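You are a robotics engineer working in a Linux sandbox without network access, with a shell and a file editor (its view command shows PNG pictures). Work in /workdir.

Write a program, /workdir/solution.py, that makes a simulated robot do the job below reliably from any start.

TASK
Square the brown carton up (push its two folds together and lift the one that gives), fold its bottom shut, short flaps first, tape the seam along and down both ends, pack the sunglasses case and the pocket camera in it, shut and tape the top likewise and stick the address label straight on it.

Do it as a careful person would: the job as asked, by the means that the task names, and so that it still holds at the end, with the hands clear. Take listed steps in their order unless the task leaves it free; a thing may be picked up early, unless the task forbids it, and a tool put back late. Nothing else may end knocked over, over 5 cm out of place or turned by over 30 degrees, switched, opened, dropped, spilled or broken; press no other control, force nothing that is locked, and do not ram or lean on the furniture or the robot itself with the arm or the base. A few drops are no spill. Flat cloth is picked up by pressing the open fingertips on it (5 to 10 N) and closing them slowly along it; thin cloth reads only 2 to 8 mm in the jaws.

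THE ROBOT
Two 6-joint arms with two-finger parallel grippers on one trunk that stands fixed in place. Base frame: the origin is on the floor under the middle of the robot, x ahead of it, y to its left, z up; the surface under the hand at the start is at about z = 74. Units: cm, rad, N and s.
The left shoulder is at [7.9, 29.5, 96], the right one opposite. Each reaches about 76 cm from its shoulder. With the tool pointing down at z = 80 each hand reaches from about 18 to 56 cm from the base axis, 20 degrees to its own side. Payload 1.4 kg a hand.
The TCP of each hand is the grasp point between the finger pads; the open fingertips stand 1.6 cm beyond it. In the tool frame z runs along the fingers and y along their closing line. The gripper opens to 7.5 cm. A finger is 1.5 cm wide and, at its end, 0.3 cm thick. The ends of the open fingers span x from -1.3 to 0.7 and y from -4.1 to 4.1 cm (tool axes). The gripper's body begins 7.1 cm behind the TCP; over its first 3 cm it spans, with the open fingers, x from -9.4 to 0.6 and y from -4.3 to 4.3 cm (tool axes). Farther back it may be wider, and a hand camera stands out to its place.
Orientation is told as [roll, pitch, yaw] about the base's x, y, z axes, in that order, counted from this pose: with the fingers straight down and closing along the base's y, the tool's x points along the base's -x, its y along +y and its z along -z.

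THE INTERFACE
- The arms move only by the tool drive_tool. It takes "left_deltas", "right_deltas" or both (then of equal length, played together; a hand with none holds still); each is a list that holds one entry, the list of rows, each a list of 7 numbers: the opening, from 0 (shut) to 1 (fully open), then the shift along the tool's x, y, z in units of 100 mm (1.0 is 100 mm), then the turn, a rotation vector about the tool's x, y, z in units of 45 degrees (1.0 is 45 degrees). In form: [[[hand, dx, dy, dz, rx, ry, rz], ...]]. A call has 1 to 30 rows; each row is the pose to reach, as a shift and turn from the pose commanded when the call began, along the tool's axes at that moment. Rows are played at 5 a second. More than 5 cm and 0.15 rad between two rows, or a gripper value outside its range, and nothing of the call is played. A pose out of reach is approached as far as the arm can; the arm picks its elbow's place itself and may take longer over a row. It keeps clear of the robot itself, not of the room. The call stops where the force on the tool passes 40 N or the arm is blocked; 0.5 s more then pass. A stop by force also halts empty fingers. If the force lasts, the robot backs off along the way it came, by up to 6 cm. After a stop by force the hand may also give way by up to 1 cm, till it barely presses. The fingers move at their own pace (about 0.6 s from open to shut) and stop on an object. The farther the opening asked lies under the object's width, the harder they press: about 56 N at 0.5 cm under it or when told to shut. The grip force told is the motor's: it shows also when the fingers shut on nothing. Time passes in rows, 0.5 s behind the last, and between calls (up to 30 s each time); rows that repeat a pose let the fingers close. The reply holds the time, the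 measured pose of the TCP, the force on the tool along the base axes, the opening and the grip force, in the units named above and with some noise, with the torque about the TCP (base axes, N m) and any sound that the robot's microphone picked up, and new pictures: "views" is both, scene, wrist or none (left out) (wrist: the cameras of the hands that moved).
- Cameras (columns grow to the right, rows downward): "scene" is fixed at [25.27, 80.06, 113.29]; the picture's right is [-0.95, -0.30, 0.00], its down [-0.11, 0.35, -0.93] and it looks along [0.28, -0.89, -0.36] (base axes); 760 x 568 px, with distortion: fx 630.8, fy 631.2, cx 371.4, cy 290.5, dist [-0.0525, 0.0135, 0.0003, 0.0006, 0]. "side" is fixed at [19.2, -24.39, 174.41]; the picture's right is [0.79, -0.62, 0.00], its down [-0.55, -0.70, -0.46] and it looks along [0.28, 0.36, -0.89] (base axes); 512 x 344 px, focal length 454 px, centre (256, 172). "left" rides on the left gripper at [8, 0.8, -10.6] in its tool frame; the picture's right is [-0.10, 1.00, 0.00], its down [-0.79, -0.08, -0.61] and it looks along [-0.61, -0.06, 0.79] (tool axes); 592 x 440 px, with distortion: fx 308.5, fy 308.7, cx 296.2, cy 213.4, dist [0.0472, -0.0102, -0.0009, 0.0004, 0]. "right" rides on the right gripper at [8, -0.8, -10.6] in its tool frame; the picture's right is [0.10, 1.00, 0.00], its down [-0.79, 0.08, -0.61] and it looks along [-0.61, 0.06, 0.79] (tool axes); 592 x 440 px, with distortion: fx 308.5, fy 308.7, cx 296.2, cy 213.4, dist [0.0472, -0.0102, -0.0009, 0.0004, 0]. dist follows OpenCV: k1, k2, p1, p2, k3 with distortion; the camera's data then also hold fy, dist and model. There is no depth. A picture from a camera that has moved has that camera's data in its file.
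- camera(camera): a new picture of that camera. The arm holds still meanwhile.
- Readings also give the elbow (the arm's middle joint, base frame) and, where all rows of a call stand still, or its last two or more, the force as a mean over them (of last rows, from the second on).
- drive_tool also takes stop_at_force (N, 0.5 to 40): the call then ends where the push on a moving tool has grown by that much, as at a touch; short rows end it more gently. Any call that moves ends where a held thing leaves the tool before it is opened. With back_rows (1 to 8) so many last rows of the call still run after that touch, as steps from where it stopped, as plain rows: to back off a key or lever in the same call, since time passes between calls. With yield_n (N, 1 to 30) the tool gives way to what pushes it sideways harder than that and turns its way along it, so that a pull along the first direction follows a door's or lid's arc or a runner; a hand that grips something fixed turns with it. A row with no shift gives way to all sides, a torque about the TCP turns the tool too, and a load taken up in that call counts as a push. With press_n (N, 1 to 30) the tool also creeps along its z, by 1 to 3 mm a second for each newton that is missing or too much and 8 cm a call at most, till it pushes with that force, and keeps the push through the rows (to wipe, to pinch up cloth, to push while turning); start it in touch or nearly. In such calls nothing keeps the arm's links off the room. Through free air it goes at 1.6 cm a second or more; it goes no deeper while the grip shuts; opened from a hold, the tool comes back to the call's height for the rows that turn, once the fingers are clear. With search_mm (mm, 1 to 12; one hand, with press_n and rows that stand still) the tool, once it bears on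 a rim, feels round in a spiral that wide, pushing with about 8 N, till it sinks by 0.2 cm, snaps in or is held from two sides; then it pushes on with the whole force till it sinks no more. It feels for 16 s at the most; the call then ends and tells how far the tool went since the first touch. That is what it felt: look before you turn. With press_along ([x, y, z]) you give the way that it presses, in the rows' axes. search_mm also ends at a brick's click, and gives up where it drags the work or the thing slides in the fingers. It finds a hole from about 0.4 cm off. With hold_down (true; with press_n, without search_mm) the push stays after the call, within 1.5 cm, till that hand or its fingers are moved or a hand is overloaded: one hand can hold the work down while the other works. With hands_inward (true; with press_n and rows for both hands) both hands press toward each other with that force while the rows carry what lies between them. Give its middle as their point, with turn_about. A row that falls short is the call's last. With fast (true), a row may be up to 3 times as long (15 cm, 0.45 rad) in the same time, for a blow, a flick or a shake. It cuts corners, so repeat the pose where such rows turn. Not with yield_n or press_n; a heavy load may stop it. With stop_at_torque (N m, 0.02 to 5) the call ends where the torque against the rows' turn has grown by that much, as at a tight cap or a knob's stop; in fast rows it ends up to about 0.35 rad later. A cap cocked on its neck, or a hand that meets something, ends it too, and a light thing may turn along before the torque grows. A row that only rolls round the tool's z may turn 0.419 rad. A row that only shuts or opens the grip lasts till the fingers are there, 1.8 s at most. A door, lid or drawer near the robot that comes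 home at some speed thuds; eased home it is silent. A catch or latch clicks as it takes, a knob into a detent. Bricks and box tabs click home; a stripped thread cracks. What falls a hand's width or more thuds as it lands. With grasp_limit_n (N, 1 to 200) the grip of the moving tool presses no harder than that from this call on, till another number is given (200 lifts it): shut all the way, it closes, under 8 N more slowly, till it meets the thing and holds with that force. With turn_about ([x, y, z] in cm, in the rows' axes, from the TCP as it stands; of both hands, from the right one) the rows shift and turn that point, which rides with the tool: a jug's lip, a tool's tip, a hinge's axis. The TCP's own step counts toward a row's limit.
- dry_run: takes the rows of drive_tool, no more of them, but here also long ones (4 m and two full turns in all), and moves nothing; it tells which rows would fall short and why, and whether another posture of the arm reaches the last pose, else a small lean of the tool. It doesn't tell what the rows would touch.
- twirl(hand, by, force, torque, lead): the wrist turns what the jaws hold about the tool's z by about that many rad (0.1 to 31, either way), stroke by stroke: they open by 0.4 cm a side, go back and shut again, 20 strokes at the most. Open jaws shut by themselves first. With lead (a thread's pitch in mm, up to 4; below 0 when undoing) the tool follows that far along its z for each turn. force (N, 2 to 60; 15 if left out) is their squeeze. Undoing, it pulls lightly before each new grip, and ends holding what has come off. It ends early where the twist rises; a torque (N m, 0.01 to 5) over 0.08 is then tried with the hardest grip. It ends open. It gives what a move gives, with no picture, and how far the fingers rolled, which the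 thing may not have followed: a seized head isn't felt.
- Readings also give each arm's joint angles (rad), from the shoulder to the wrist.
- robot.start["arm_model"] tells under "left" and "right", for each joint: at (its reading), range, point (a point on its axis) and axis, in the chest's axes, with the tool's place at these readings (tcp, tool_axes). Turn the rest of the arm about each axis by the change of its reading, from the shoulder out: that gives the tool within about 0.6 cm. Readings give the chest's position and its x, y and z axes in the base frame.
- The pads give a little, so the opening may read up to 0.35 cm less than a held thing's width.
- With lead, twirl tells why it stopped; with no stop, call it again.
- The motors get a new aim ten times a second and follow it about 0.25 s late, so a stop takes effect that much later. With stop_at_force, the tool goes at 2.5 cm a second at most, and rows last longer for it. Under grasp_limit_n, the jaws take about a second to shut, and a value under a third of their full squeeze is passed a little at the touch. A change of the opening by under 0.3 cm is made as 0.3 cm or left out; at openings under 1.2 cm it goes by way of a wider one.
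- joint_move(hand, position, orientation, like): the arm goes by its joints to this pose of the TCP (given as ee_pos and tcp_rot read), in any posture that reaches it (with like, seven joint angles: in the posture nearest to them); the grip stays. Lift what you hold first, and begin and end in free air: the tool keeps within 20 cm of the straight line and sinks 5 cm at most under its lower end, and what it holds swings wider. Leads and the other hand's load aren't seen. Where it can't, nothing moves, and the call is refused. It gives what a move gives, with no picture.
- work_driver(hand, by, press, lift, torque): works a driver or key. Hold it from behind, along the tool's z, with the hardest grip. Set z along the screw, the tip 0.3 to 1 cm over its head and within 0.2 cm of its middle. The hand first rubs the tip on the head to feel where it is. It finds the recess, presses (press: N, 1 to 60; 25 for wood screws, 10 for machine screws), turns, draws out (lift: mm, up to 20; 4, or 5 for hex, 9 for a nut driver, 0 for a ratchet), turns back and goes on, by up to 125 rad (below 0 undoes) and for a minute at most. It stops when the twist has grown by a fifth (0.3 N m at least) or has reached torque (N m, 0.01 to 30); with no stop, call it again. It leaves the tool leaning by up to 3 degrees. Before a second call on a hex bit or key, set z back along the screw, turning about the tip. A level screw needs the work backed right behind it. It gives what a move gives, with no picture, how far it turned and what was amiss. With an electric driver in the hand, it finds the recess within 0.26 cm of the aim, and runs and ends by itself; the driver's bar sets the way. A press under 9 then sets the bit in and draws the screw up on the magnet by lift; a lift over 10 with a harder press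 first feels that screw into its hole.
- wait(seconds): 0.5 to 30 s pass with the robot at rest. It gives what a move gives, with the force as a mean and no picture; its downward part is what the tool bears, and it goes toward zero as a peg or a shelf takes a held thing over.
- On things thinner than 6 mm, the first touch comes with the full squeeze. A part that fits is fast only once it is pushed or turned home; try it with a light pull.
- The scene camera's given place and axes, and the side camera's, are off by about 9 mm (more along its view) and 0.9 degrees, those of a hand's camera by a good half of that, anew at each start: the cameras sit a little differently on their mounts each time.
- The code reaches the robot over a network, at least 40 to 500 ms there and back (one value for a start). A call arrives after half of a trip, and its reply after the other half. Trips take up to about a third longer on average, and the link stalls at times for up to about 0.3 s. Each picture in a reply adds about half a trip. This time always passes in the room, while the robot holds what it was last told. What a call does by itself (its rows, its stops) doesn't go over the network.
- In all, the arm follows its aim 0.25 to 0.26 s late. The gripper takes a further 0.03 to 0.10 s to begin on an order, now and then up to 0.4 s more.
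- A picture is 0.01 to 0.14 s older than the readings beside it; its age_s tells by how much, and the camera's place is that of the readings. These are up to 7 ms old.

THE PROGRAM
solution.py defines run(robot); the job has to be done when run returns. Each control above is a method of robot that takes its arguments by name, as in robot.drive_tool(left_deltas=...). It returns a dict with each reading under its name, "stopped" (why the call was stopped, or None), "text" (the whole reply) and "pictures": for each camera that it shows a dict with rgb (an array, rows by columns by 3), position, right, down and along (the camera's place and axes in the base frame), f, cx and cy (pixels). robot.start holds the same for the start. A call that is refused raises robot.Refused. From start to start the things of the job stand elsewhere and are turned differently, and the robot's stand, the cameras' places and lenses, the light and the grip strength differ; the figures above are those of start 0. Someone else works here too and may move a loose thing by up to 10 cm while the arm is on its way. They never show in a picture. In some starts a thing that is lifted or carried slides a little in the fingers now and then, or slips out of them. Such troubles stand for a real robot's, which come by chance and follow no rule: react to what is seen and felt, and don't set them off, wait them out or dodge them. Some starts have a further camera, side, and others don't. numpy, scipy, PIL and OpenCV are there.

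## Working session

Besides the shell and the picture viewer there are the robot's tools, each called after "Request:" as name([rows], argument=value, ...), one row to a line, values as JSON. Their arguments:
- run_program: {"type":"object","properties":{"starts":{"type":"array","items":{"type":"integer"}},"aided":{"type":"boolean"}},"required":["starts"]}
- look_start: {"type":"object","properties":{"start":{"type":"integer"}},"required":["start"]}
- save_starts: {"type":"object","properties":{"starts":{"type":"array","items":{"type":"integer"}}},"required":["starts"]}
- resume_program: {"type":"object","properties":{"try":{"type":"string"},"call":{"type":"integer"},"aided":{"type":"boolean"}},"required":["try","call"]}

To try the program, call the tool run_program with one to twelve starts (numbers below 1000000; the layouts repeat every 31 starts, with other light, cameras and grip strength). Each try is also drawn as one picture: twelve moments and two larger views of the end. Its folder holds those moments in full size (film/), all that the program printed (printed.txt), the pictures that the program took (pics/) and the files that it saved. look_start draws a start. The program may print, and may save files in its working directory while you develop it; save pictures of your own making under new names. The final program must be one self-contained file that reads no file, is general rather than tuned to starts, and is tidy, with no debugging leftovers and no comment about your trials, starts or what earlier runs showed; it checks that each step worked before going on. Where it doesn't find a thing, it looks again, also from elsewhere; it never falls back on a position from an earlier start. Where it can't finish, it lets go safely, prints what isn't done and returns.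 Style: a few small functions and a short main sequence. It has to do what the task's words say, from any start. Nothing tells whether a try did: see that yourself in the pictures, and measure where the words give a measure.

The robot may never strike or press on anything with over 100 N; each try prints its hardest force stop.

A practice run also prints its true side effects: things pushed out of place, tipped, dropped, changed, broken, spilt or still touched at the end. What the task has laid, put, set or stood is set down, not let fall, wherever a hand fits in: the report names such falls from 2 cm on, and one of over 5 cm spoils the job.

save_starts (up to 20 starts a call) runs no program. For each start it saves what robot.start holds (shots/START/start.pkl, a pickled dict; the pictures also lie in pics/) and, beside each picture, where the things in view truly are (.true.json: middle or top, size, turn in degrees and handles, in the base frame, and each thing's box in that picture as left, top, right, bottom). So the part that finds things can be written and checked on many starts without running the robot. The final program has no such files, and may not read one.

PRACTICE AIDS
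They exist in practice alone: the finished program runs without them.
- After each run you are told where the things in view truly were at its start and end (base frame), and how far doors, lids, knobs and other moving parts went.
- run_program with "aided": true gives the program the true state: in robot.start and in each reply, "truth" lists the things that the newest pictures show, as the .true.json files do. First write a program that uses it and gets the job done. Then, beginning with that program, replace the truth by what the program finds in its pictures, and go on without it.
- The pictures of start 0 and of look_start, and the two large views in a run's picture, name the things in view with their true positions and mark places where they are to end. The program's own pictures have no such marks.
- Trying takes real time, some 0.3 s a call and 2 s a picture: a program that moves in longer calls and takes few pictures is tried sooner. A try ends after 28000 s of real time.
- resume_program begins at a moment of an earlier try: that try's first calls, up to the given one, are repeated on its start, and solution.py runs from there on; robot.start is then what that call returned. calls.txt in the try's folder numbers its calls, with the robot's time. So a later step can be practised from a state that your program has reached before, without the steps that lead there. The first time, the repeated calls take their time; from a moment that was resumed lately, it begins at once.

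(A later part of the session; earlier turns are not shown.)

Request:
run_program(starts=[31,56,53,39,54,41,55,40], aided=true)

```text
start 31: the program ran to its end; ended at 892 s after 547 calls; force stops 1, the hardest at 53 N; side effects: none; picture: runs/074_start31/film.png
truly, at the start (base frame, cm): brown carton middle [47.4, 25.4, 74.2], turned -90.0 degrees; sunglasses case middle [64.2, -14.2, 77.1], turned 96.0 degrees; brown carton inside top [42.9, 25.4, 81.3], turned -90.0 degrees; pocket camera middle [72.4, -13.3, 76.9], turned 96.0 degrees; address label middle [52.4, -15.5, 82.7], turned 96.0 degrees; brown carton front bottom flap middle [38.7, 25.4, 74.2], turned to 0.0 degrees (shut 90.0, open 0.0); brown carton left bottom flap middle [39.1, 28.4, 74.8], turned to 0.0 degrees (shut 90.0, open 0.0); brown carton back bottom flap middle [38.7, 11.4, 75.1], turned to 0.0 degrees (shut 90.0, open 0.0); brown carton left wall middle [47.4, 28.4, 74.8], turned to 2.0 degrees (shut 90.0, open 0.0); brown carton back wall middle [47.4, 11.4, 75.1], turned to 178.0 degrees (shut 90.0, open 0.0); brown carton left top flap middle [55.6, 28.4, 74.8], turned to 0.0 degrees (shut 90.0, open 0.0); brown carton front top flap middle [56.0, 25.4, 74.2], turned to 0.0 degrees (shut 90.0, open 0.0); brown carton back top flap middle [56.0, 11.4, 75.1], turned to 0.0 degrees (shut 90.0, open 0.0); brown carton right top flap middle [55.6, 8.4, 74.4], turned to -0.0 degrees (shut 90.0, open 0.0); blue tape gun middle [51.2, 46.6, 78.1], turned 6.0 degrees; label feeder middle [49.9, -15.8, 78.9], turned 96.0 degrees
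truly, at the end (base frame, cm): brown carton middle [43.2, 8.5, 79.2], turned -55.0 degrees; sunglasses case middle [65.1, -14.1, 77.1], turned 97.0 degrees; brown carton inside top [37.4, 4.4, 74.8], turned -55.0 degrees; pocket camera middle [72.4, -13.3, 76.9], turned 96.0 degrees; address label middle [52.4, -15.5, 82.7], turned 96.0 degrees; brown carton left top flap middle [31.7, 12.5, 87.5], turned to 0.0 degrees (shut 90.0, open 0.0); brown carton back top flap middle [31.8, -0.1, 87.9], turned to 0.2 degrees (shut 90.0, open 0.0); brown carton front top flap middle [43.2, 8.5, 87.9], turned to 0.0 degrees (shut 90.0, open 0.0); brown carton left wall middle [31.7, 12.5, 79.2], turned to 87.7 degrees (shut 90.0, open 0.0); brown carton right top flap middle [43.3, -4.2, 87.5], turned to -0.1 degrees (shut 90.0, open 0.0); brown carton back wall middle [31.8, -0.1, 79.2], turned to 92.3 degrees (shut 90.0, open 0.0); brown carton left bottom flap middle [33.8, 9.7, 74.6], turned to 89.9 degrees (shut 90.0, open 0.0); brown carton right wall middle [43.3, -4.2, 79.2], turned to 87.7 degrees (shut 90.0, open 0.0); brown carton back bottom flap middle [34.7, 1.9, 74.2], turned to 90.3 degrees (shut 90.0, open 0.0); brown carton front bottom flap middle [40.3, 6.5, 74.2], turned to 90.2 degrees (shut 90.0, open 0.0); label feeder middle [49.9, -15.8, 78.9], turned 96.0 degrees
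truly, parts that move: brown carton front bottom flap turns from 90 (shut) to 0 (open) degrees: 0 at the start, 0 to 90.3 on the way, 90.2 at the end; brown carton left bottom flap turns from 90 (shut) to 0 (open) degrees: 0 at the start, 0 to 147.1 on the way, 89.9 at the end; brown carton back bottom flap turns from 90 (shut) to 0 (open) degrees: 0 at the start, -5.2 to 90.3 on the way, 90.3 at the end; brown carton left wall turns from 90 (shut) to 0 (open) degrees: 2 at the start, 2 to 135 on the way, 87.7 at the end; brown carton back wall turns from 90 (shut) to 0 (open) degrees: 178 at the start, 45 to 178 on the way, 92.3 at the end; brown carton left top flap turns from 90 (shut) to 0 (open) degrees: 0 at the start, 0 to 0.1 on the way, 0 at the end; brown carton front top flap turns from 90 (shut) to 0 (open) degrees: 0 at the start, -3.2 to 3.3 on the way, 0 at the end; brown carton back top flap turns from 90 (shut) to 0 (open) degrees: 0 at the start, -0.6 to 1.4 on the way, 0.2 at the end

start 56: the program ran to its end; ended at 1489 s after 939 calls; force stops 0; side effects: none; picture: runs/074_start56/film.png
truly, at the start (base frame, cm): brown carton middle [42.3, 9.9, 74.2], turned -91.0 degrees; sunglasses case middle [52.4, -28.2, 77.1], turned 91.0 degrees; brown carton inside top [37.8, 10.0, 81.3], turned -91.0 degrees; pocket camera middle [60.7, -28.0, 76.9], turned 91.0 degrees; address label middle [40.6, -28.5, 82.7], turned 91.0 degrees; brown carton front bottom flap middle [33.7, 10.1, 74.2], turned to 0.0 degrees (shut 90.0, open 0.0); brown carton left bottom flap middle [34.1, 13.1, 74.8], turned to 0.0 degrees (shut 90.0, open 0.0); brown carton back bottom flap middle [33.4, -3.9, 75.1], turned to 0.0 degrees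 (shut 90.0, open 0.0); brown carton right bottom flap middle [33.7, -6.9, 74.4], turned to -0.0 degrees (shut 90.0, open 0.0); brown carton left wall middle [42.4, 12.9, 74.8], turned to 2.0 degrees (shut 90.0, open 0.0); brown carton back wall middle [42.0, -4.1, 75.1], turned to 178.0 degrees (shut 90.0, open 0.0); brown carton right wall middle [41.9, -7.1, 74.4], turned to 2.0 degrees (shut 90.0, open 0.0); label feeder middle [38.0, -28.6, 78.9], turned 91.0 degrees; brown carton left top flap middle [50.6, 12.7, 74.8], turned to 0.0 degrees (shut 90.0, open 0.0); brown carton front top flap middle [50.9, 9.7, 74.2], turned to 0.0 degrees (shut 90.0, open 0.0); brown carton back top flap middle [50.6, -4.3, 75.1], turned to 0.0 degrees (shut 90.0, open 0.0)
truly, at the end (base frame, cm): brown carton middle [47.1, -3.9, 79.2], turned -122.0 degrees; sunglasses case middle [38.8, 3.7, 76.6], turned 57.0 degrees; brown carton inside top [41.0, -0.1, 74.8], turned -122.0 degrees; pocket camera middle [44.9, -0.5, 76.3], turned 58.0 degrees; address label middle [40.6, -28.5, 82.7], turned 92.0 degrees; brown carton right top flap middle [37.3, -5.9, 83.9], turned to 90.0 degrees (shut 90.0, open 0.0); brown carton back top flap middle [37.7, 1.5, 84.3], turned to 90.2 degrees (shut 90.0, open 0.0); brown carton right wall middle [35.5, -8.9, 79.2], turned to 88.6 degrees (shut 90.0, open 0.0); brown carton back wall middle [34.7, 3.4, 79.2], turned to 91.4 degrees (shut 90.0, open 0.0); brown carton left top flap middle [44.4, 5.3, 83.9], turned to 90.0 degrees (shut 90.0, open 0.0); brown carton front top flap middle [44.0, -2.0, 84.3], turned to 90.3 degrees (shut 90.0, open 0.0); label feeder middle [38.0, -28.6, 78.9], turned 92.0 degrees; brown carton left wall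 middle [46.2, 8.4, 79.2], turned to 88.6 degrees (shut 90.0, open 0.0); brown carton back bottom flap middle [37.7, 1.5, 74.2], turned to 90.0 degrees (shut 90.0, open 0.0); blue tape gun middle [42.8, 31.7, 78.1], turned -8.0 degrees; brown carton left bottom flap middle [44.4, 5.3, 74.5], turned to 89.7 degrees (shut 90.0, open 0.0)
truly, parts that move: brown carton front bottom flap turns from 90 (shut) to 0 (open) degrees: 0 at the start, -1.9 to 90.3 on the way, 90 at the end; brown carton left bottom flap turns from 90 (shut) to 0 (open) degrees: 0 at the start, 0 to 147.2 on the way, 89.7 at the end; brown carton back bottom flap turns from 90 (shut) to 0 (open) degrees: 0 at the start, -25.7 to 90.4 on the way, 90 at the end; brown carton right bottom flap turns from 90 (shut) to 0 (open) degrees: -0 at the start, -0 to 147.5 on the way, 89.7 at the end; brown carton left wall turns from 90 (shut) to 0 (open) degrees: 2 at the start, 2 to 135 on the way, 88.6 at the end; brown carton back wall turns from 90 (shut) to 0 (open) degrees: 178 at the start, 45 to 178 on the way, 91.4 at the end; brown carton right wall turns from 90 (shut) to 0 (open) degrees: 2 at the start, 2 to 135 on the way, 88.6 at the end; brown carton left top flap turns from 90 (shut) to 0 (open) degrees: 0 at the start, 0 to 138.1 on the way, 90 at the end

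start 53: the program ran to its end; ended at 1461 s after 907 calls; force stops 0; side effects: none; picture: runs/074_start53/film.png
truly, at the start (base frame, cm): brown carton middle [37.5, 17.0, 74.2], turned -109.0 degrees; sunglasses case middle [41.8, -22.9, 77.1], turned 114.0 degrees; brown carton inside top [33.3, 18.4, 81.3], turned -109.0 degrees; pocket camera middle [49.4, -19.5, 76.9], turned 114.0 degrees; address label middle [31.0, -27.6, 82.7], turned 114.0 degrees; label feeder middle [28.6, -28.7, 78.9], turned 114.0 degrees; brown carton back bottom flap middle [24.9, 6.5, 75.1], turned to 0.0 degrees (shut 90.0, open 0.0); brown carton back wall middle [33.0, 3.7, 75.1], turned to 178.0 degrees (shut 90.0, open 0.0); brown carton front bottom flap middle [29.3, 19.8, 74.2], turned to 0.0 degrees (shut 90.0, open 0.0); brown carton left bottom flap middle [30.6, 22.5, 74.8], turned to 0.0 degrees (shut 90.0, open 0.0); brown carton left wall middle [38.5, 19.9, 74.8], turned to 2.0 degrees (shut 90.0, open 0.0); brown carton right bottom flap middle [24.3, 3.5, 74.4], turned to -0.0 degrees (shut 90.0, open 0.0); brown carton back top flap middle [41.2, 1.0, 75.1], turned to 0.0 degrees (shut 90.0, open 0.0); brown carton front top flap middle [45.7, 14.3, 74.2], turned to 0.0 degrees (shut 90.0, open 0.0); brown carton left top flap middle [46.3, 17.2, 74.8], turned to 0.0 degrees (shut 90.0, open 0.0); brown carton right top flap middle [39.9, -1.7, 74.4], turned to -0.0 degrees (shut 90.0, open 0.0)
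truly, at the end (base frame, cm): brown carton middle [39.8, -2.2, 79.2], turned -136.0 degrees; sunglasses case middle [33.7, 6.8, 76.6], turned 43.0 degrees; brown carton inside top [34.8, 2.9, 74.8], turned -136.0 degrees; pocket camera middle [39.0, 1.2, 76.3], turned 44.0 degrees; address label middle [31.0, -27.6, 82.7], turned 114.0 degrees; brown carton back top flap middle [32.0, 5.3, 84.3], turned to 90.2 degrees (shut 90.0, open 0.0); brown carton right top flap middle [29.8, -1.7, 83.9], turned to 90.0 degrees (shut 90.0, open 0.0); brown carton back wall middle [29.6, 7.9, 79.2], turned to 91.7 degrees (shut 90.0, open 0.0); brown carton left top flap middle [39.5, 7.3, 83.9], turned to 90.0 degrees (shut 90.0, open 0.0); brown carton right wall middle [27.3, -4.2, 79.2], turned to 88.3 degrees (shut 90.0, open 0.0); brown carton front top flap middle [37.3, 0.3, 84.3], turned to 90.3 degrees (shut 90.0, open 0.0); label feeder middle [28.6, -28.7, 78.9], turned 114.0 degrees; brown carton left wall middle [42.0, 9.9, 79.2], turned to 88.3 degrees (shut 90.0, open 0.0); brown carton back bottom flap middle [32.0, 5.3, 74.2], turned to 90.0 degrees (shut 90.0, open 0.0); lost property board middle [37.7, -24.7, 74.6], turned 114.0 degrees; brown carton left bottom flap middle [39.5, 7.3, 74.5], turned to 89.7 degrees (shut 90.0, open 0.0)
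truly, parts that move: brown carton back bottom flap turns from 90 (shut) to 0 (open) degrees: 0 at the start, -14.8 to 90.3 on the way, 90 at the end; brown carton back wall turns from 90 (shut) to 0 (open) degrees: 178 at the start, 45 to 178 on the way, 91.7 at the end; brown carton front bottom flap turns from 90 (shut) to 0 (open) degrees: 0 at the start, 0 to 90.4 on the way, 90 at the end; brown carton left bottom flap turns from 90 (shut) to 0 (open) degrees: 0 at the start, 0 to 147.8 on the way, 89.7 at the end; brown carton left wall turns from 90 (shut) to 0 (open) degrees: 2 at the start, 2 to 135 on the way, 88.3 at the end; brown carton right bottom flap turns from 90 (shut) to 0 (open) degrees: -0 at the start, -0.1 to 148.5 on the way, 89.7 at the end; brown carton back top flap turns from 90 (shut) to 0 (open) degrees: 0 at the start, -0.5 to 90.3 on the way, 90.2 at the end; brown carton front top flap turns from 90 (shut) to 0 (open) degrees: 0 at the start, -2.6 to 90.4 on the way, 90.3 at the end

start 39: the program ran to its end; ended at 1452 s after 851 calls; force stops 0; side effects: none; picture: runs/074_start39/film.png
truly, at the start (base frame, cm): brown carton middle [53.0, 26.6, 74.2], turned -109.0 degrees; sunglasses case middle [49.9, -12.2, 77.1], turned -88.0 degrees; brown carton inside top [48.8, 28.0, 81.3], turned -109.0 degrees; pocket camera middle [41.6, -12.4, 76.9], turned -88.0 degrees; address label middle [61.7, -11.8, 82.7], turned -88.0 degrees; brown carton back bottom flap middle [40.3, 16.1, 75.1], turned to 0.0 degrees (shut 90.0, open 0.0); brown carton right bottom flap middle [39.8, 13.1, 74.4], turned to -0.0 degrees (shut 90.0, open 0.0); brown carton back wall middle [48.5, 13.3, 75.1], turned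 to 178.0 degrees (shut 90.0, open 0.0); brown carton front bottom flap middle [44.8, 29.3, 74.2], turned to 0.0 degrees (shut 90.0, open 0.0); brown carton left bottom flap middle [46.2, 32.1, 74.8], turned to 0.0 degrees (shut 90.0, open 0.0); brown carton back top flap middle [56.7, 10.5, 75.1], turned to 0.0 degrees (shut 90.0, open 0.0); brown carton right top flap middle [55.4, 7.8, 74.4], turned to -0.0 degrees (shut 90.0, open 0.0); brown carton left wall middle [54.0, 29.4, 74.8], turned to 2.0 degrees (shut 90.0, open 0.0); brown carton front top flap middle [61.2, 23.8, 74.2], turned to 0.0 degrees (shut 90.0, open 0.0); brown carton left top flap middle [61.8, 26.8, 74.8], turned to 0.0 degrees (shut 90.0, open 0.0)
truly, at the end (base frame, cm): brown carton middle [49.8, 7.6, 79.2], turned -132.0 degrees; sunglasses case middle [42.8, 16.5, 76.6], turned -135.0 degrees; pocket camera middle [48.6, 11.4, 76.3], turned -135.0 degrees; address label middle [45.3, 11.1, 84.5], turned -42.0 degrees; brown carton back top flap middle [41.4, 14.4, 84.3], turned to 90.3 degrees (shut 90.0, open 0.0); brown carton right top flap middle [39.8, 7.3, 83.9], turned to 90.0 degrees (shut 90.0, open 0.0); brown carton back wall middle [38.7, 16.8, 79.2], turned to 91.9 degrees (shut 90.0, open 0.0); brown carton right wall middle [37.5, 4.6, 79.2], turned to 88.1 degrees (shut 90.0, open 0.0); brown carton front top flap middle [47.1, 9.9, 84.3], turned to 90.3 degrees (shut 90.0, open 0.0); brown carton left top flap middle [48.7, 17.1, 83.9], turned to 90.0 degrees (shut 90.0, open 0.0); brown carton back bottom flap middle [41.4, 14.4, 74.2], turned to 90.0 degrees (shut 90.0, open 0.0); brown carton left wall middle [51.0, 19.8, 79.2], turned to 88.1 degrees (shut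 90.0, open 0.0); brown carton front bottom flap middle [47.1, 9.9, 74.2], turned to 90.0 degrees (shut 90.0, open 0.0); brown carton left bottom flap middle [48.7, 17.1, 74.5], turned to 89.7 degrees (shut 90.0, open 0.0)
truly, parts that move: brown carton back bottom flap turns from 90 (shut) to 0 (open) degrees: 0 at the start, -6.5 to 90.3 on the way, 90 at the end; brown carton right bottom flap turns from 90 (shut) to 0 (open) degrees: -0 at the start, -0 to 148.1 on the way, 89.7 at the end; brown carton back wall turns from 90 (shut) to 0 (open) degrees: 178 at the start, 45 to 178 on the way, 91.9 at the end; brown carton front bottom flap turns from 90 (shut) to 0 (open) degrees: 0 at the start, -3.5 to 90.3 on the way, 90 at the end; brown carton left bottom flap turns from 90 (shut) to 0 (open) degrees: 0 at the start, 0 to 147 on the way, 89.7 at the end; brown carton back top flap turns from 90 (shut) to 0 (open) degrees: 0 at the start, -3.7 to 90.3 on the way, 90.3 at the end; brown carton right top flap turns from 90 (shut) to 0 (open) degrees: -0 at the start, -0 to 146.5 on the way, 90 at the end; brown carton left wall turns from 90 (shut) to 0 (open) degrees: 2 at the start, 2 to 135 on the way, 88.1 at the end

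start 54: the program ran to its end; ended at 879 s after 535 calls; force stops 0; side effects: none; picture: runs/074_start54/film.png
truly, at the start (base frame, cm): brown carton middle [51.2, 27.0, 74.2], turned -80.0 degrees; sunglasses case middle [56.6, -16.9, 77.1], turned 104.0 degrees; brown carton inside top [46.8, 26.2, 81.3], turned -80.0 degrees; pocket camera middle [64.6, -14.9, 76.9], turned 104.0 degrees; address label middle [45.1, -19.8, 82.7], turned 104.0 degrees; brown carton left bottom flap middle [42.6, 28.5, 74.8], turned to 0.0 degrees (shut 90.0, open 0.0); brown carton front bottom flap middle [42.7, 25.4, 74.2], turned to 0.0 degrees (shut 90.0, open 0.0); brown carton back bottom flap middle [45.3, 11.7, 75.1], turned to 0.0 degrees (shut 90.0, open 0.0); brown carton right bottom flap middle [46.2, 8.8, 74.4], turned to -0.0 degrees (shut 90.0, open 0.0); brown carton left wall middle [50.7, 30.0, 74.8], turned to 2.0 degrees (shut 90.0, open 0.0); brown carton back wall middle [53.7, 13.2, 75.1], turned to 178.0 degrees (shut 90.0, open 0.0); brown carton right wall middle [54.3, 10.3, 74.4], turned to 2.0 degrees (shut 90.0, open 0.0); label feeder middle [42.6, -20.5, 78.9], turned 104.0 degrees; brown carton left top flap middle [58.8, 31.5, 74.8], turned to 0.0 degrees (shut 90.0, open 0.0); brown carton front top flap middle [59.7, 28.6, 74.2], turned to 0.0 degrees (shut 90.0, open 0.0); brown carton back top flap middle [62.2, 14.8, 75.1], turned to 0.0 degrees (shut 90.0, open 0.0)
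truly, at the end (base frame, cm): brown carton middle [43.2, 5.9, 79.2], turned -56.0 degrees; sunglasses case middle [52.3, -18.0, 77.1], turned 103.0 degrees; brown carton inside top [37.3, 1.9, 74.8], turned -56.0 degrees; pocket camera middle [64.6, -14.9, 76.9], turned 104.0 degrees; address label middle [45.2, -19.8, 82.7], turned 104.0 degrees; brown carton left top flap middle [31.6, 10.1, 87.5], turned to -0.5 degrees (shut 90.0, open 0.0); brown carton back top flap middle [31.6, -2.5, 87.9], turned to 0.1 degrees (shut 90.0, open 0.0); brown carton left wall middle [31.7, 10.1, 79.2], turned to 88.4 degrees (shut 90.0, open 0.0); brown carton front top flap middle [43.2, 5.9, 87.9], turned to 0.4 degrees (shut 90.0, open 0.0); brown carton right top flap middle [43.2, -6.7, 87.5], turned to 0.0 degrees (shut 90.0, open 0.0); brown carton back wall middle [31.6, -2.5, 79.2], turned to 91.6 degrees (shut 90.0, open 0.0); label feeder middle [42.6, -20.5, 78.9], turned 104.0 degrees; brown carton left bottom flap middle [33.8, 7.2, 74.6], turned to 89.9 degrees (shut 90.0, open 0.0); brown carton right wall middle [43.2, -6.7, 79.2], turned to 88.4 degrees (shut 90.0, open 0.0); brown carton back bottom flap middle [34.6, -0.5, 74.2], turned to 90.3 degrees (shut 90.0, open 0.0); brown carton front bottom flap middle [40.3, 3.9, 74.2], turned to 90.2 degrees (shut 90.0, open 0.0)
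truly, parts that move: brown carton left bottom flap turns from 90 (shut) to 0 (open) degrees: 0 at the start, 0 to 147.5 on the way, 89.9 at the end; brown carton front bottom flap turns from 90 (shut) to 0 (open) degrees: 0 at the start, -0.1 to 90.4 on the way, 90.2 at the end; brown carton back bottom flap turns from 90 (shut) to 0 (open) degrees: 0 at the start, -13.4 to 90.3 on the way, 90.3 at the end; brown carton right bottom flap turns from 90 (shut) to 0 (open) degrees: -0 at the start, -0 to 147.9 on the way, 89.9 at the end; brown carton left wall turns from 90 (shut) to 0 (open) degrees: 2 at the start, 2 to 135 on the way, 88.4 at the end; brown carton back wall turns from 90 (shut) to 0 (open) degrees: 178 at the start, 45 to 178 on the way, 91.6 at the end; brown carton right wall turns from 90 (shut) to 0 (open) degrees: 2 at the start, 2 to 135 on the way, 88.4 at the end; brown carton left top flap turns from 90 (shut) to 0 (open) degrees: 0 at the start, -0.5 to 0 on the way, -0.5 at the end

start 41: the program ran to its end; ended at 1005 s after 593 calls; force stops 1, the hardest at 40 N; side effects: none; picture: runs/074_start41/film.png
truly, at the start (base frame, cm): brown carton middle [53.3, 24.8, 74.2], turned -79.0 degrees; sunglasses case middle [56.9, -15.1, 77.1], turned -179.0 degrees; brown carton inside top [48.9, 24.0, 81.3], turned -79.0 degrees; pocket camera middle [56.8, -6.8, 76.9], turned -179.0 degrees; address label middle [57.1, -26.9, 82.7], turned -179.0 degrees; brown carton left bottom flap middle [44.6, 26.3, 74.8], turned to 0.0 degrees (shut 90.0, open 0.0); brown carton front bottom flap middle [44.8, 23.2, 74.2], turned to 0.0 degrees (shut 90.0, open 0.0); brown carton back bottom flap middle [47.4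, 9.5, 75.1], turned to 0.0 degrees (shut 90.0, open 0.0); brown carton left wall middle [52.7, 27.8, 74.8], turned to 2.0 degrees (shut 90.0, open 0.0); brown carton right bottom flap middle [48.3, 6.6, 74.4], turned to -0.0 degrees (shut 90.0, open 0.0); brown carton back wall middle [55.8, 11.1, 75.1], turned to 178.0 degrees (shut 90.0, open 0.0); brown carton right wall middle [56.4, 8.1, 74.4], turned to 2.0 degrees (shut 90.0, open 0.0); brown carton left top flap middle [60.8, 29.3, 74.8], turned to 0.0 degrees (shut 90.0, open 0.0); brown carton front top flap middle [61.8, 26.4, 74.2], turned to 0.0 degrees (shut 90.0, open 0.0); label feeder middle [57.2, -29.5, 78.9], turned -179.0 degrees; brown carton back top flap middle [64.3, 12.7, 75.1], turned to 0.0 degrees (shut 90.0, open 0.0)
truly, at the end (base frame, cm): brown carton middle [47.4, 14.7, 79.2], turned -56.0 degrees; sunglasses case middle [59.0, -11.4, 77.1], turned 178.0 degrees; brown carton inside top [41.5, 10.6, 74.8], turned -56.0 degrees; pocket camera middle [56.9, -5.9, 76.9], turned 179.0 degrees; address label middle [57.1, -26.9, 82.7], turned -179.0 degrees; brown carton left top flap middle [35.9, 18.7, 87.5], turned to 0.3 degrees (shut 90.0, open 0.0); brown carton back top flap middle [35.9, 6.0, 87.9], turned to 0.7 degrees (shut 90.0, open 0.0); brown carton left wall middle [35.9, 18.7, 79.2], turned to 87.2 degrees (shut 90.0, open 0.0); brown carton front top flap middle [47.4, 14.6, 87.9], turned to 0.5 degrees (shut 90.0, open 0.0); brown carton back wall middle [35.9, 6.0, 79.2], turned to 92.8 degrees (shut 90.0, open 0.0); brown carton right top flap middle [47.4, 1.9, 87.5], turned to -0.1 degrees (shut 90.0, open 0.0); brown carton left bottom flap middle [38.0, 15.9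, 74.6], turned to 89.9 degrees (shut 90.0, open 0.0); brown carton back bottom flap middle [38.8, 8.0, 74.2], turned to 90.1 degrees (shut 90.0, open 0.0); brown carton front bottom flap middle [44.4, 12.6, 74.2], turned to 90.2 degrees (shut 90.0, open 0.0); brown carton right wall middle [47.4, 1.9, 79.2], turned to 87.2 degrees (shut 90.0, open 0.0); brown carton right bottom flap middle [45.3, 4.8, 74.6], turned to 89.9 degrees (shut 90.0, open 0.0)
truly, parts that move: brown carton left bottom flap turns from 90 (shut) to 0 (open) degrees: 0 at the start, 0 to 147.2 on the way, 89.9 at the end; brown carton front bottom flap turns from 90 (shut) to 0 (open) degrees: 0 at the start, -3.5 to 90.4 on the way, 90.2 at the end; brown carton back bottom flap turns from 90 (shut) to 0 (open) degrees: 0 at the start, -12.6 to 90.3 on the way, 90.1 at the end; brown carton left wall turns from 90 (shut) to 0 (open) degrees: 2 at the start, 2 to 135 on the way, 87.2 at the end; brown carton right bottom flap turns from 90 (shut) to 0 (open) degrees: -0 at the start, -0.1 to 149.8 on the way, 89.9 at the end; brown carton back wall turns from 90 (shut) to 0 (open) degrees: 178 at the start, 45 to 178 on the way, 92.8 at the end; brown carton right wall turns from 90 (shut) to 0 (open) degrees: 2 at the start, 2 to 135 on the way, 87.2 at the end; brown carton left top flap turns from 90 (shut) to 0 (open) degrees: 0 at the start, 0 to 0.4 on the way, 0.3 at the end

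start 55: the program ran to its end; ended at 1445 s after 864 calls; force stops 0; side effects: none; picture: runs/074_start55/film.png
truly, at the start (base frame, cm): brown carton middle [40.7, 20.4, 74.2], turned -93.0 degrees; sunglasses case middle [49.4, -22.3, 77.1], turned 116.0 degrees; brown carton inside top [36.3, 20.7, 81.3], turned -93.0 degrees; pocket camera middle [56.9, -18.6, 76.9], turned 116.0 degrees; address label middle [38.9, -27.5, 82.7], turned 116.0 degrees; brown carton back bottom flap middle [31.3, 7.0, 75.1], turned to 0.0 degrees (shut 90.0, open 0.0); brown carton back wall middle [39.9, 6.4, 75.1], turned to 178.0 degrees (shut 90.0, open 0.0); brown carton front bottom flap middle [32.1, 20.9, 74.2], turned to 0.0 degrees (shut 90.0, open 0.0); brown carton left bottom flap middle [32.7, 23.9, 74.8], turned to 0.0 degrees (shut 90.0, open 0.0); label feeder middle [36.5, -28.7, 78.9], turned 116.0 degrees; brown carton left wall middle [40.9, 23.4, 74.8], turned to 2.0 degrees (shut 90.0, open 0.0); brown carton back top flap middle [48.5, 5.9, 75.1], turned to 0.0 degrees (shut 90.0, open 0.0); brown carton right top flap middle [47.9, 3.0, 74.4], turned to -0.0 degrees (shut 90.0, open 0.0); brown carton front top flap middle [49.3, 19.9, 74.2], turned to 0.0 degrees (shut 90.0, open 0.0); brown carton left top flap middle [49.1, 22.9, 74.8], turned to 0.0 degrees (shut 90.0, open 0.0); lost property board middle [45.4, -24.3, 74.6], turned 116.0 degrees
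truly, at the end (base frame, cm): brown carton middle [44.4, -3.2, 79.2], turned -128.0 degrees; sunglasses case middle [36.9, 5.6, 76.6], turned 50.0 degrees; brown carton inside top [38.7, 1.2, 74.8], turned -128.0 degrees; pocket camera middle [42.8, 0.7, 76.3], turned 49.0 degrees; address label middle [36.9, 2.6, 84.5], turned 138.0 degrees; brown carton right top flap middle [34.4, -4.1, 83.9], turned to 89.9 degrees (shut 90.0, open 0.0); brown carton back top flap middle [35.6, 3.1, 84.3], turned to 90.3 degrees (shut 90.0, open 0.0); brown carton right wall middle [32.3, -6.9, 79.2], turned to 88.1 degrees (shut 90.0, open 0.0); brown carton back wall middle [32.8, 5.4, 79.2], turned to 91.9 degrees (shut 90.0, open 0.0); brown carton left top flap middle [42.8, 6.2, 83.9], turned to 89.9 degrees (shut 90.0, open 0.0); brown carton front top flap middle [41.6, -1.0, 84.3], turned to 90.3 degrees (shut 90.0, open 0.0); label feeder middle [36.5, -28.7, 78.9], turned 116.0 degrees; brown carton left wall middle [44.9, 9.1, 79.2], turned to 88.1 degrees (shut 90.0, open 0.0); brown carton back bottom flap middle [35.6, 3.1, 74.2], turned to 90.0 degrees (shut 90.0, open 0.0); brown carton left bottom flap middle [42.8, 6.2, 74.5], turned to 89.7 degrees (shut 90.0, open 0.0); lost property board middle [45.4, -24.3, 74.6], turned 116.0 degrees
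truly, parts that move: brown carton back bottom flap turns from 90 (shut) to 0 (open) degrees: 0 at the start, -14.1 to 90.3 on the way, 90 at the end; brown carton back wall turns from 90 (shut) to 0 (open) degrees: 178 at the start, 45 to 178 on the way, 91.9 at the end; brown carton front bottom flap turns from 90 (shut) to 0 (open) degrees: 0 at the start, 0 to 90.3 on the way, 90 at the end; brown carton left bottom flap turns from 90 (shut) to 0 (open) degrees: 0 at the start, 0 to 147.4 on the way, 89.7 at the end; brown carton left wall turns from 90 (shut) to 0 (open) degrees: 2 at the start, 2 to 135 on the way, 88.1 at the end; brown carton back top flap turns from 90 (shut) to 0 (open) degrees: 0 at the start, -0.2 to 90.3 on the way, 90.3 at the end; brown carton right top flap turns from 90 (shut) to 0 (open) degrees: -0 at the start, -1.5 to 147.5 on the way, 89.9 at the end; brown carton front top flap turns from 90 (shut) to 0 (open) degrees: 0 at the start, -2.4 to 90.3 on the way, 90.3 at the end

start 40: the program ran to its end; ended at 1823 s after 970 calls; force stops 0; side effects: none; picture: runs/074_start40/film.png
truly, at the start (base frame, cm): brown carton middle [47.9, 15.0, 74.2], turned -85.0 degrees; sunglasses case middle [58.1, -26.8, 77.1], turned 82.0 degrees; brown carton inside top [43.5, 14.6, 81.3], turned -85.0 degrees; pocket camera middle [66.3, -28.0, 76.9], turned 82.0 degrees; address label middle [46.4, -25.2, 82.7], turned 82.0 degrees; label feeder middle [43.8, -24.9, 78.9], turned 82.0 degrees; brown carton left bottom flap middle [39.4, 17.3, 74.8], turned to 0.0 degrees (shut 90.0, open 0.0); brown carton front bottom flap middle [39.3, 14.3, 74.2], turned to 0.0 degrees (shut 90.0, open 0.0); brown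 carton back bottom flap middle [40.5, 0.3, 75.1], turned to 0.0 degrees (shut 90.0, open 0.0); brown carton left wall middle [47.7, 18.0, 74.8], turned to 2.0 degrees (shut 90.0, open 0.0); lost property board middle [53.6, -26.2, 74.6], turned 82.0 degrees; brown carton right bottom flap middle [41.2, -2.6, 74.4], turned to -0.0 degrees (shut 90.0, open 0.0); brown carton back wall middle [49.1, 1.1, 75.1], turned to 178.0 degrees (shut 90.0, open 0.0); brown carton right wall middle [49.4, -1.9, 74.4], turned to 2.0 degrees (shut 90.0, open 0.0); brown carton left top flap middle [55.9, 18.7, 74.8], turned to 0.0 degrees (shut 90.0, open 0.0); blue tape gun middle [45.0, 37.6, 78.1], turned 3.0 degrees
truly, at the end (base frame, cm): brown carton middle [45.0, -6.4, 79.2], turned -132.0 degrees; sunglasses case middle [38.0, 3.0, 76.6], turned 49.0 degrees; brown carton inside top [39.6, -1.6, 74.8], turned -132.0 degrees; pocket camera middle [43.5, -2.3, 76.3], turned 46.0 degrees; address label middle [46.4, -25.1, 82.7], turned 82.0 degrees; brown carton right top flap middle [35.1, -6.6, 83.9], turned to 90.0 degrees (shut 90.0, open 0.0); brown carton back top flap middle [36.7, 0.6, 84.3], turned to 90.2 degrees (shut 90.0, open 0.0); brown carton right wall middle [32.8, -9.3, 79.2], turned to 88.7 degrees (shut 90.0, open 0.0); brown carton front top flap middle [42.3, -4.0, 84.3], turned to 90.3 degrees (shut 90.0, open 0.0); brown carton back wall middle [34.1, 3.0, 79.2], turned to 91.3 degrees (shut 90.0, open 0.0); brown carton left top flap middle [44.0, 3.2, 83.9], turned to 90.0 degrees (shut 90.0, open 0.0); label feeder middle [43.8, -24.8, 78.9], turned 82.0 degrees; brown carton left wall middle [46.3, 5.9, 79.2], turned to 88.7 degrees (shut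 90.0, open 0.0); brown carton back bottom flap middle [36.7, 0.6, 74.2], turned to 90.0 degrees (shut 90.0, open 0.0); brown carton front bottom flap middle [42.3, -4.0, 74.2], turned to 90.0 degrees (shut 90.0, open 0.0); brown carton left bottom flap middle [44.0, 3.2, 74.5], turned to 89.7 degrees (shut 90.0, open 0.0)
truly, parts that move: brown carton left bottom flap turns from 90 (shut) to 0 (open) degrees: 0 at the start, 0 to 147.1 on the way, 89.7 at the end; brown carton front bottom flap turns from 90 (shut) to 0 (open) degrees: 0 at the start, 0 to 90.3 on the way, 90 at the end; brown carton back bottom flap turns from 90 (shut) to 0 (open) degrees: 0 at the start, -6 to 90.3 on the way, 90 at the end; brown carton left wall turns from 90 (shut) to 0 (open) degrees: 2 at the start, 2 to 135 on the way, 88.7 at the end; brown carton right bottom flap turns from 90 (shut) to 0 (open) degrees: -0 at the start, -0.1 to 147.9 on the way, 89.7 at the end; brown carton back wall turns from 90 (shut) to 0 (open) degrees: 178 at the start, 45 to 178 on the way, 91.3 at the end; brown carton right wall turns from 90 (shut) to 0 (open) degrees: 2 at the start, 2 to 135 on the way, 88.7 at the end; brown carton left top flap turns from 90 (shut) to 0 (open) degrees: 0 at the start, 0 to 138.1 on the way, 90 at the end
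```

```bash
cd /workdir; dev/o 130 074 'STOP|FLAP|^[a-z_]+: |Error|thud|== check' 
```

```text
# 074_start31
[269] STOP stopped in row 1 (left hand): the force on the tool passed its limit at 53 N (the readings are from after the stop); th
turn_gun: stopped in row 1 (left hand): the force on the tool passed its limit at 53 N (the readings are from after the stop); the
pack: the fingers did not get round the case
[478] STOP None ["right hand out of reach, approached as far as the arm can: row 2 (row 2: the arm can't take that pose from this 
pack: the case has been moved
pack: the case has been moved
pack: the case has been moved
# 074_start39
[509] STOP None ['right hand out of reach, approached as far as the arm can: row 3 (row 3: joint 4 at its end (1 is at the shoulde
[590] FLAP 1 [87.8 87.2 95.5 87.8] C[49.6,6.8,79.2]y-131t90 btf=-1 ftf=-1 ltf=84 lw=87 rtf=89
[658] FLAP 1 [105.9 89.3 103.8 113.9] C[49.5,7.3,79.2]y-131t90 btf=53 ftf=53 ltf=88 lw=88 rtf=89
[851] == check_label C[49.8,7.6,79.2]y-132t90 btf=90 ftf=90 ltf=90 lw=88 rtf=90
# 074_start40
tape_seam: the roller did not land on the flaps
pack: the camera has been moved
stick_label: the label is not in the jaws
stick_label: the label is not in the jaws
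stick_label: the label is not in the jaws
stick_label: the label is not in the jaws
# 074_start41
[119] STOP stopped in row 6 (right hand): the force on the tool passed its limit at 40 N (the readings are from after the stop); t
square_up: stopped in row 6 (right hand): the force on the tool passed its limit at 40 N (the readings are from after the stop); t
[236] FLAP 1 [113. 109. 121.9 113. ] C[39.3,12.3,86.1]y-132t90 bbf=1 lbf=89 lw=88 rbf=91
pack: the case did not go down into the carton
pack: the case did not go down into the carton
pack: the case did not go down into the carton
pack: the case is not in the jaws
# 074_start53
[101] heard thud
tape_seam: the fingertips slid off the flaps
stick_label: the label was not found
stick_label: the label was not found
stick_label: the label was not found
stick_label: the label was not found
# 074_start54
[95] heard thud
pack: the fingers did not get round the case
pack: the fingers did not get round the case
pack: the fingers did not get round the case
pack: the fingers did not get round the case
# 074_start55
pack: the fingers did not get round the camera
[864] == check_label C[44.4,-3.2,79.2]y-128t90 btf=90 ftf=90 ltf=90 lw=88 rtf=90
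# 074_start56
[99] heard thud, thud
[143] STOP None ["right hand out of reach, approached as far as the arm can: row 4 (row 4: the arm would meet the robot's body; sh
stand_up: the flap is not in the jaws
[499] STOP stopped in row 6 (right hand): the held thing left the tool; the commanded pose is now the measured one []
pack: stopped in row 6 (right hand): the held thing left the tool; the commanded pose is now the measured one
[838] STOP stopped in row 2 (left hand): the arm was blocked (forearm on something outside); the commanded pose is now the measure
stick_label: stopped in row 2 (left hand): the arm was blocked (forearm on something outside); the commanded pose is now the measu
stick_label: the label is not in the jaws
stick_label: the label is not in the jaws
stick_label: the label is not in the jaws
[932] STOP None ['left hand out of reach, approached as far as the arm can: row 5 (row 5: the arm would meet the other arm; short 
```

```bash
cd /workdir && wc -l src/* && cat src/e_packing.py
```

```text
  431 src/a_core.py
   13 src/b0_things.py
  174 src/b1_sight.py
   82 src/b2_models.py
  221 src/b3_job.py
  448 src/c_steps.py
  210 src/d_taping.py
  110 src/e_packing.py
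  153 src/f_label.py
 1842 total


# ---------------------------------------------------------------- packing

PACKING_TILT = -13    # lifts the hand's camera clear of the short flap
GRIP_HEIGHT = {"case": 1.5, "camera": 0.9}    # of the fingertips over the item's underside


def item_grip(job, name, box):
    """The grip across an item that comes nearest to the hand's tilt in the carton, and how easily the hand gets there."""
    hand, item = job.rig.right, job.loose[name]
    blocks = job.blocks(name) + [(box.moved(z=(FLAP - HIGH) / 2), CARTON + (1, 1, FLAP / 2 + 0.5))]

    def way(flip, lean, sideways):
        R = item.R @ turn(Y, sideways) @ tool(flip, lean)
        return Way(item.at(z=GRIP_HEIGHT[name] - SIZES[name][2] / 2 + abs(sideways) / 25) + abs(sideways) / 50 * R[:, 2], R, WIDE)

    def ease(*option):
        grip = way(*option)
        reach = hand.joints(grip.shifted(3 * Z))[1] / 3
        return min(reach, clearance(hand.balls(grip), blocks) / 0.3) if reach > 0 else reach - 10
    options = itertools.product((90, -90), (PACKING_TILT, -5, 3, 11, 20), (0, -8, 8, -16, 16, -24, 24, -32, 32, -40, 40))
    option = easiest(sorted(options, key=lambda option: 2 * option[1] + abs(option[2])), ease)
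    return way(*option), min(ease(*option), 1.6 - (2 * (option[1] - PACKING_TILT) + abs(option[2])) / 50)


def in_carton(box, x, height, lean, grip=0.0):
    """The fingertips over the carton's floor, with the wrist leaning back from the far wall."""
    return Way(box.at(x, 2, BOARD + height - HIGH), box.R @ turn(Y, -lean) @ tool(-90, PACKING_TILT), grip)


def packing_spot(job):
    """The free place nearest to the work spot where the right hand gets at the items and fits down into the carton."""
    def ease(spot):
        if not job.is_free(spot, 4.5, 1.5):
            return -100
        box = spot.moved(z=HIGH + BOARD)
        ways = [in_carton(box, *way) for way in ((0.5, 1.5, 9), (0.5, 8, 8), (3.3, 1, 15), (5, 5.5, 18), (-1.2, 2.5, 6))]
        reach = min(job.rig.right.joints(way)[1] for way in ways) / 4
        return min(reach, *(item_grip(job, name, box)[1] for name in GRIP_HEIGHT)) if reach > 0 else reach - 50
    shifts = sorted(itertools.product((2, 0, -2, -4, -6), range(10, -12, -2), (25, 35, 45, 55)), key=lambda shift: norm((shift - vec(0, 0, 35)) / (1, 1, 4)))
    spot, = easiest([(level(*job.spot.at(dx, dy), yaw),) for dx, dy, yaw in shifts], ease)
    job.note("spot", spot.p - job.spot.p, spot.yaw, ease(spot), *(item_grip(job, name, spot.moved(z=HIGH + BOARD))[1] for name in GRIP_HEIGHT))
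    return spot


def take_item(job, name):
    """Lift an item off the tray. Tells the grip that it was taken with."""
    hand, item = job.rig.right, job.find_loose(name)
    grip = item_grip(job, name, job.carton)[0]
    approach(job, {hand: above(hand, grip, grip.p[2] + 7)}, 98)
    job.expect_unmoved(hand, name, item)
    hand.move(grip.shifted(3 * Z), grip, step=2, hold=1)
    expect(norm(hand.miss()) < 1.2, f"the fingers did not get round the {name}")
    hand.set_jaws(0, grasp_limit_n=30)
    job.note("gripped", job.where(name))
    expect(hand.holds(SIZES[name][0], 0.5), f"the {name} is not in the jaws")
    hand.move(grip.jaws(0).shifted(3 * Z), above(hand, grip.jaws(0), 98), step=2.5)
    return grip.jaws(0)


def lower_item(job, name, x, lean):
    hand, box, height = job.rig.right, job.carton, GRIP_HEIGHT[name]
    over, inside = (above(hand, in_carton(box, 0.5, 10, 8), TABLE + HIGH + up) for up in (FLAP + 6, 4))
    job.rig.travel({hand: over})
    hand.settle(over)
    job.note("over")
    for way in (inside, in_carton(box, 0.7, 8, 8), in_carton(box, x, height + 4.4, lean), in_carton(box, x, height + 0.2, lean)):
        hand.move(way, step=1.5, hold=1, steer=0.3)
        job.note("down", job.where(name))
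        if hand.miss()[2] < -2:
            hand.back_off(3 * Z)
            hand.move(over)
            return False
    return True


def pack(job, name, x, lean):
    """Set an item down on the carton's floor. If it does not get there, lay it back."""
    hand, box = job.rig.right, job.find_upright()
    grip = take_item(job, name)
    if not lower_item(job, name, x, lean):
        job.rig.travel({hand: above(hand, grip, 98)})
        hand.move(grip.shifted(3 * Z), grip, step=2, hold=1)
        raise Trouble(f"the {name} did not go down into the carton")
    hand.set_jaws(SIZES[name][0] + 0.7)
    del job.loose[name]
    job.note("released", job.where(name))
    hand.move(in_carton(box, x, 5.5, lean, None), step=2)


def slide_case_aside(job):
    """Draw the case to the near wall, which makes room for the camera."""
    places = ((1.5, 5.5, 10), (4.8, 5.5, 20), (4.8, 2.5, 20), (-1.2, 2.5, 6), (-0.5, 5.5, 6))
    job.rig.right.move(*(in_carton(job.carton, *place) for place in places), step=1.2)
    job.note("slid", job.where("case"))


def leave_carton(job):
    hand, way = job.rig.right, in_carton(job.carton, 0.5, 8, 8, 2)
    hand.move(way, above(hand, way, TABLE + HIGH + 4), above(hand, way, TABLE + HIGH + FLAP + 3), step=2)
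    withdraw(job, hand)


def pack_both(job):
    attempt(job, pack, "case", 0.5, 10)
    slide_case_aside(job)
    leave_carton(job)
    attempt(job, pack, "camera", 3.3, 17)
    leave_carton(job)
```

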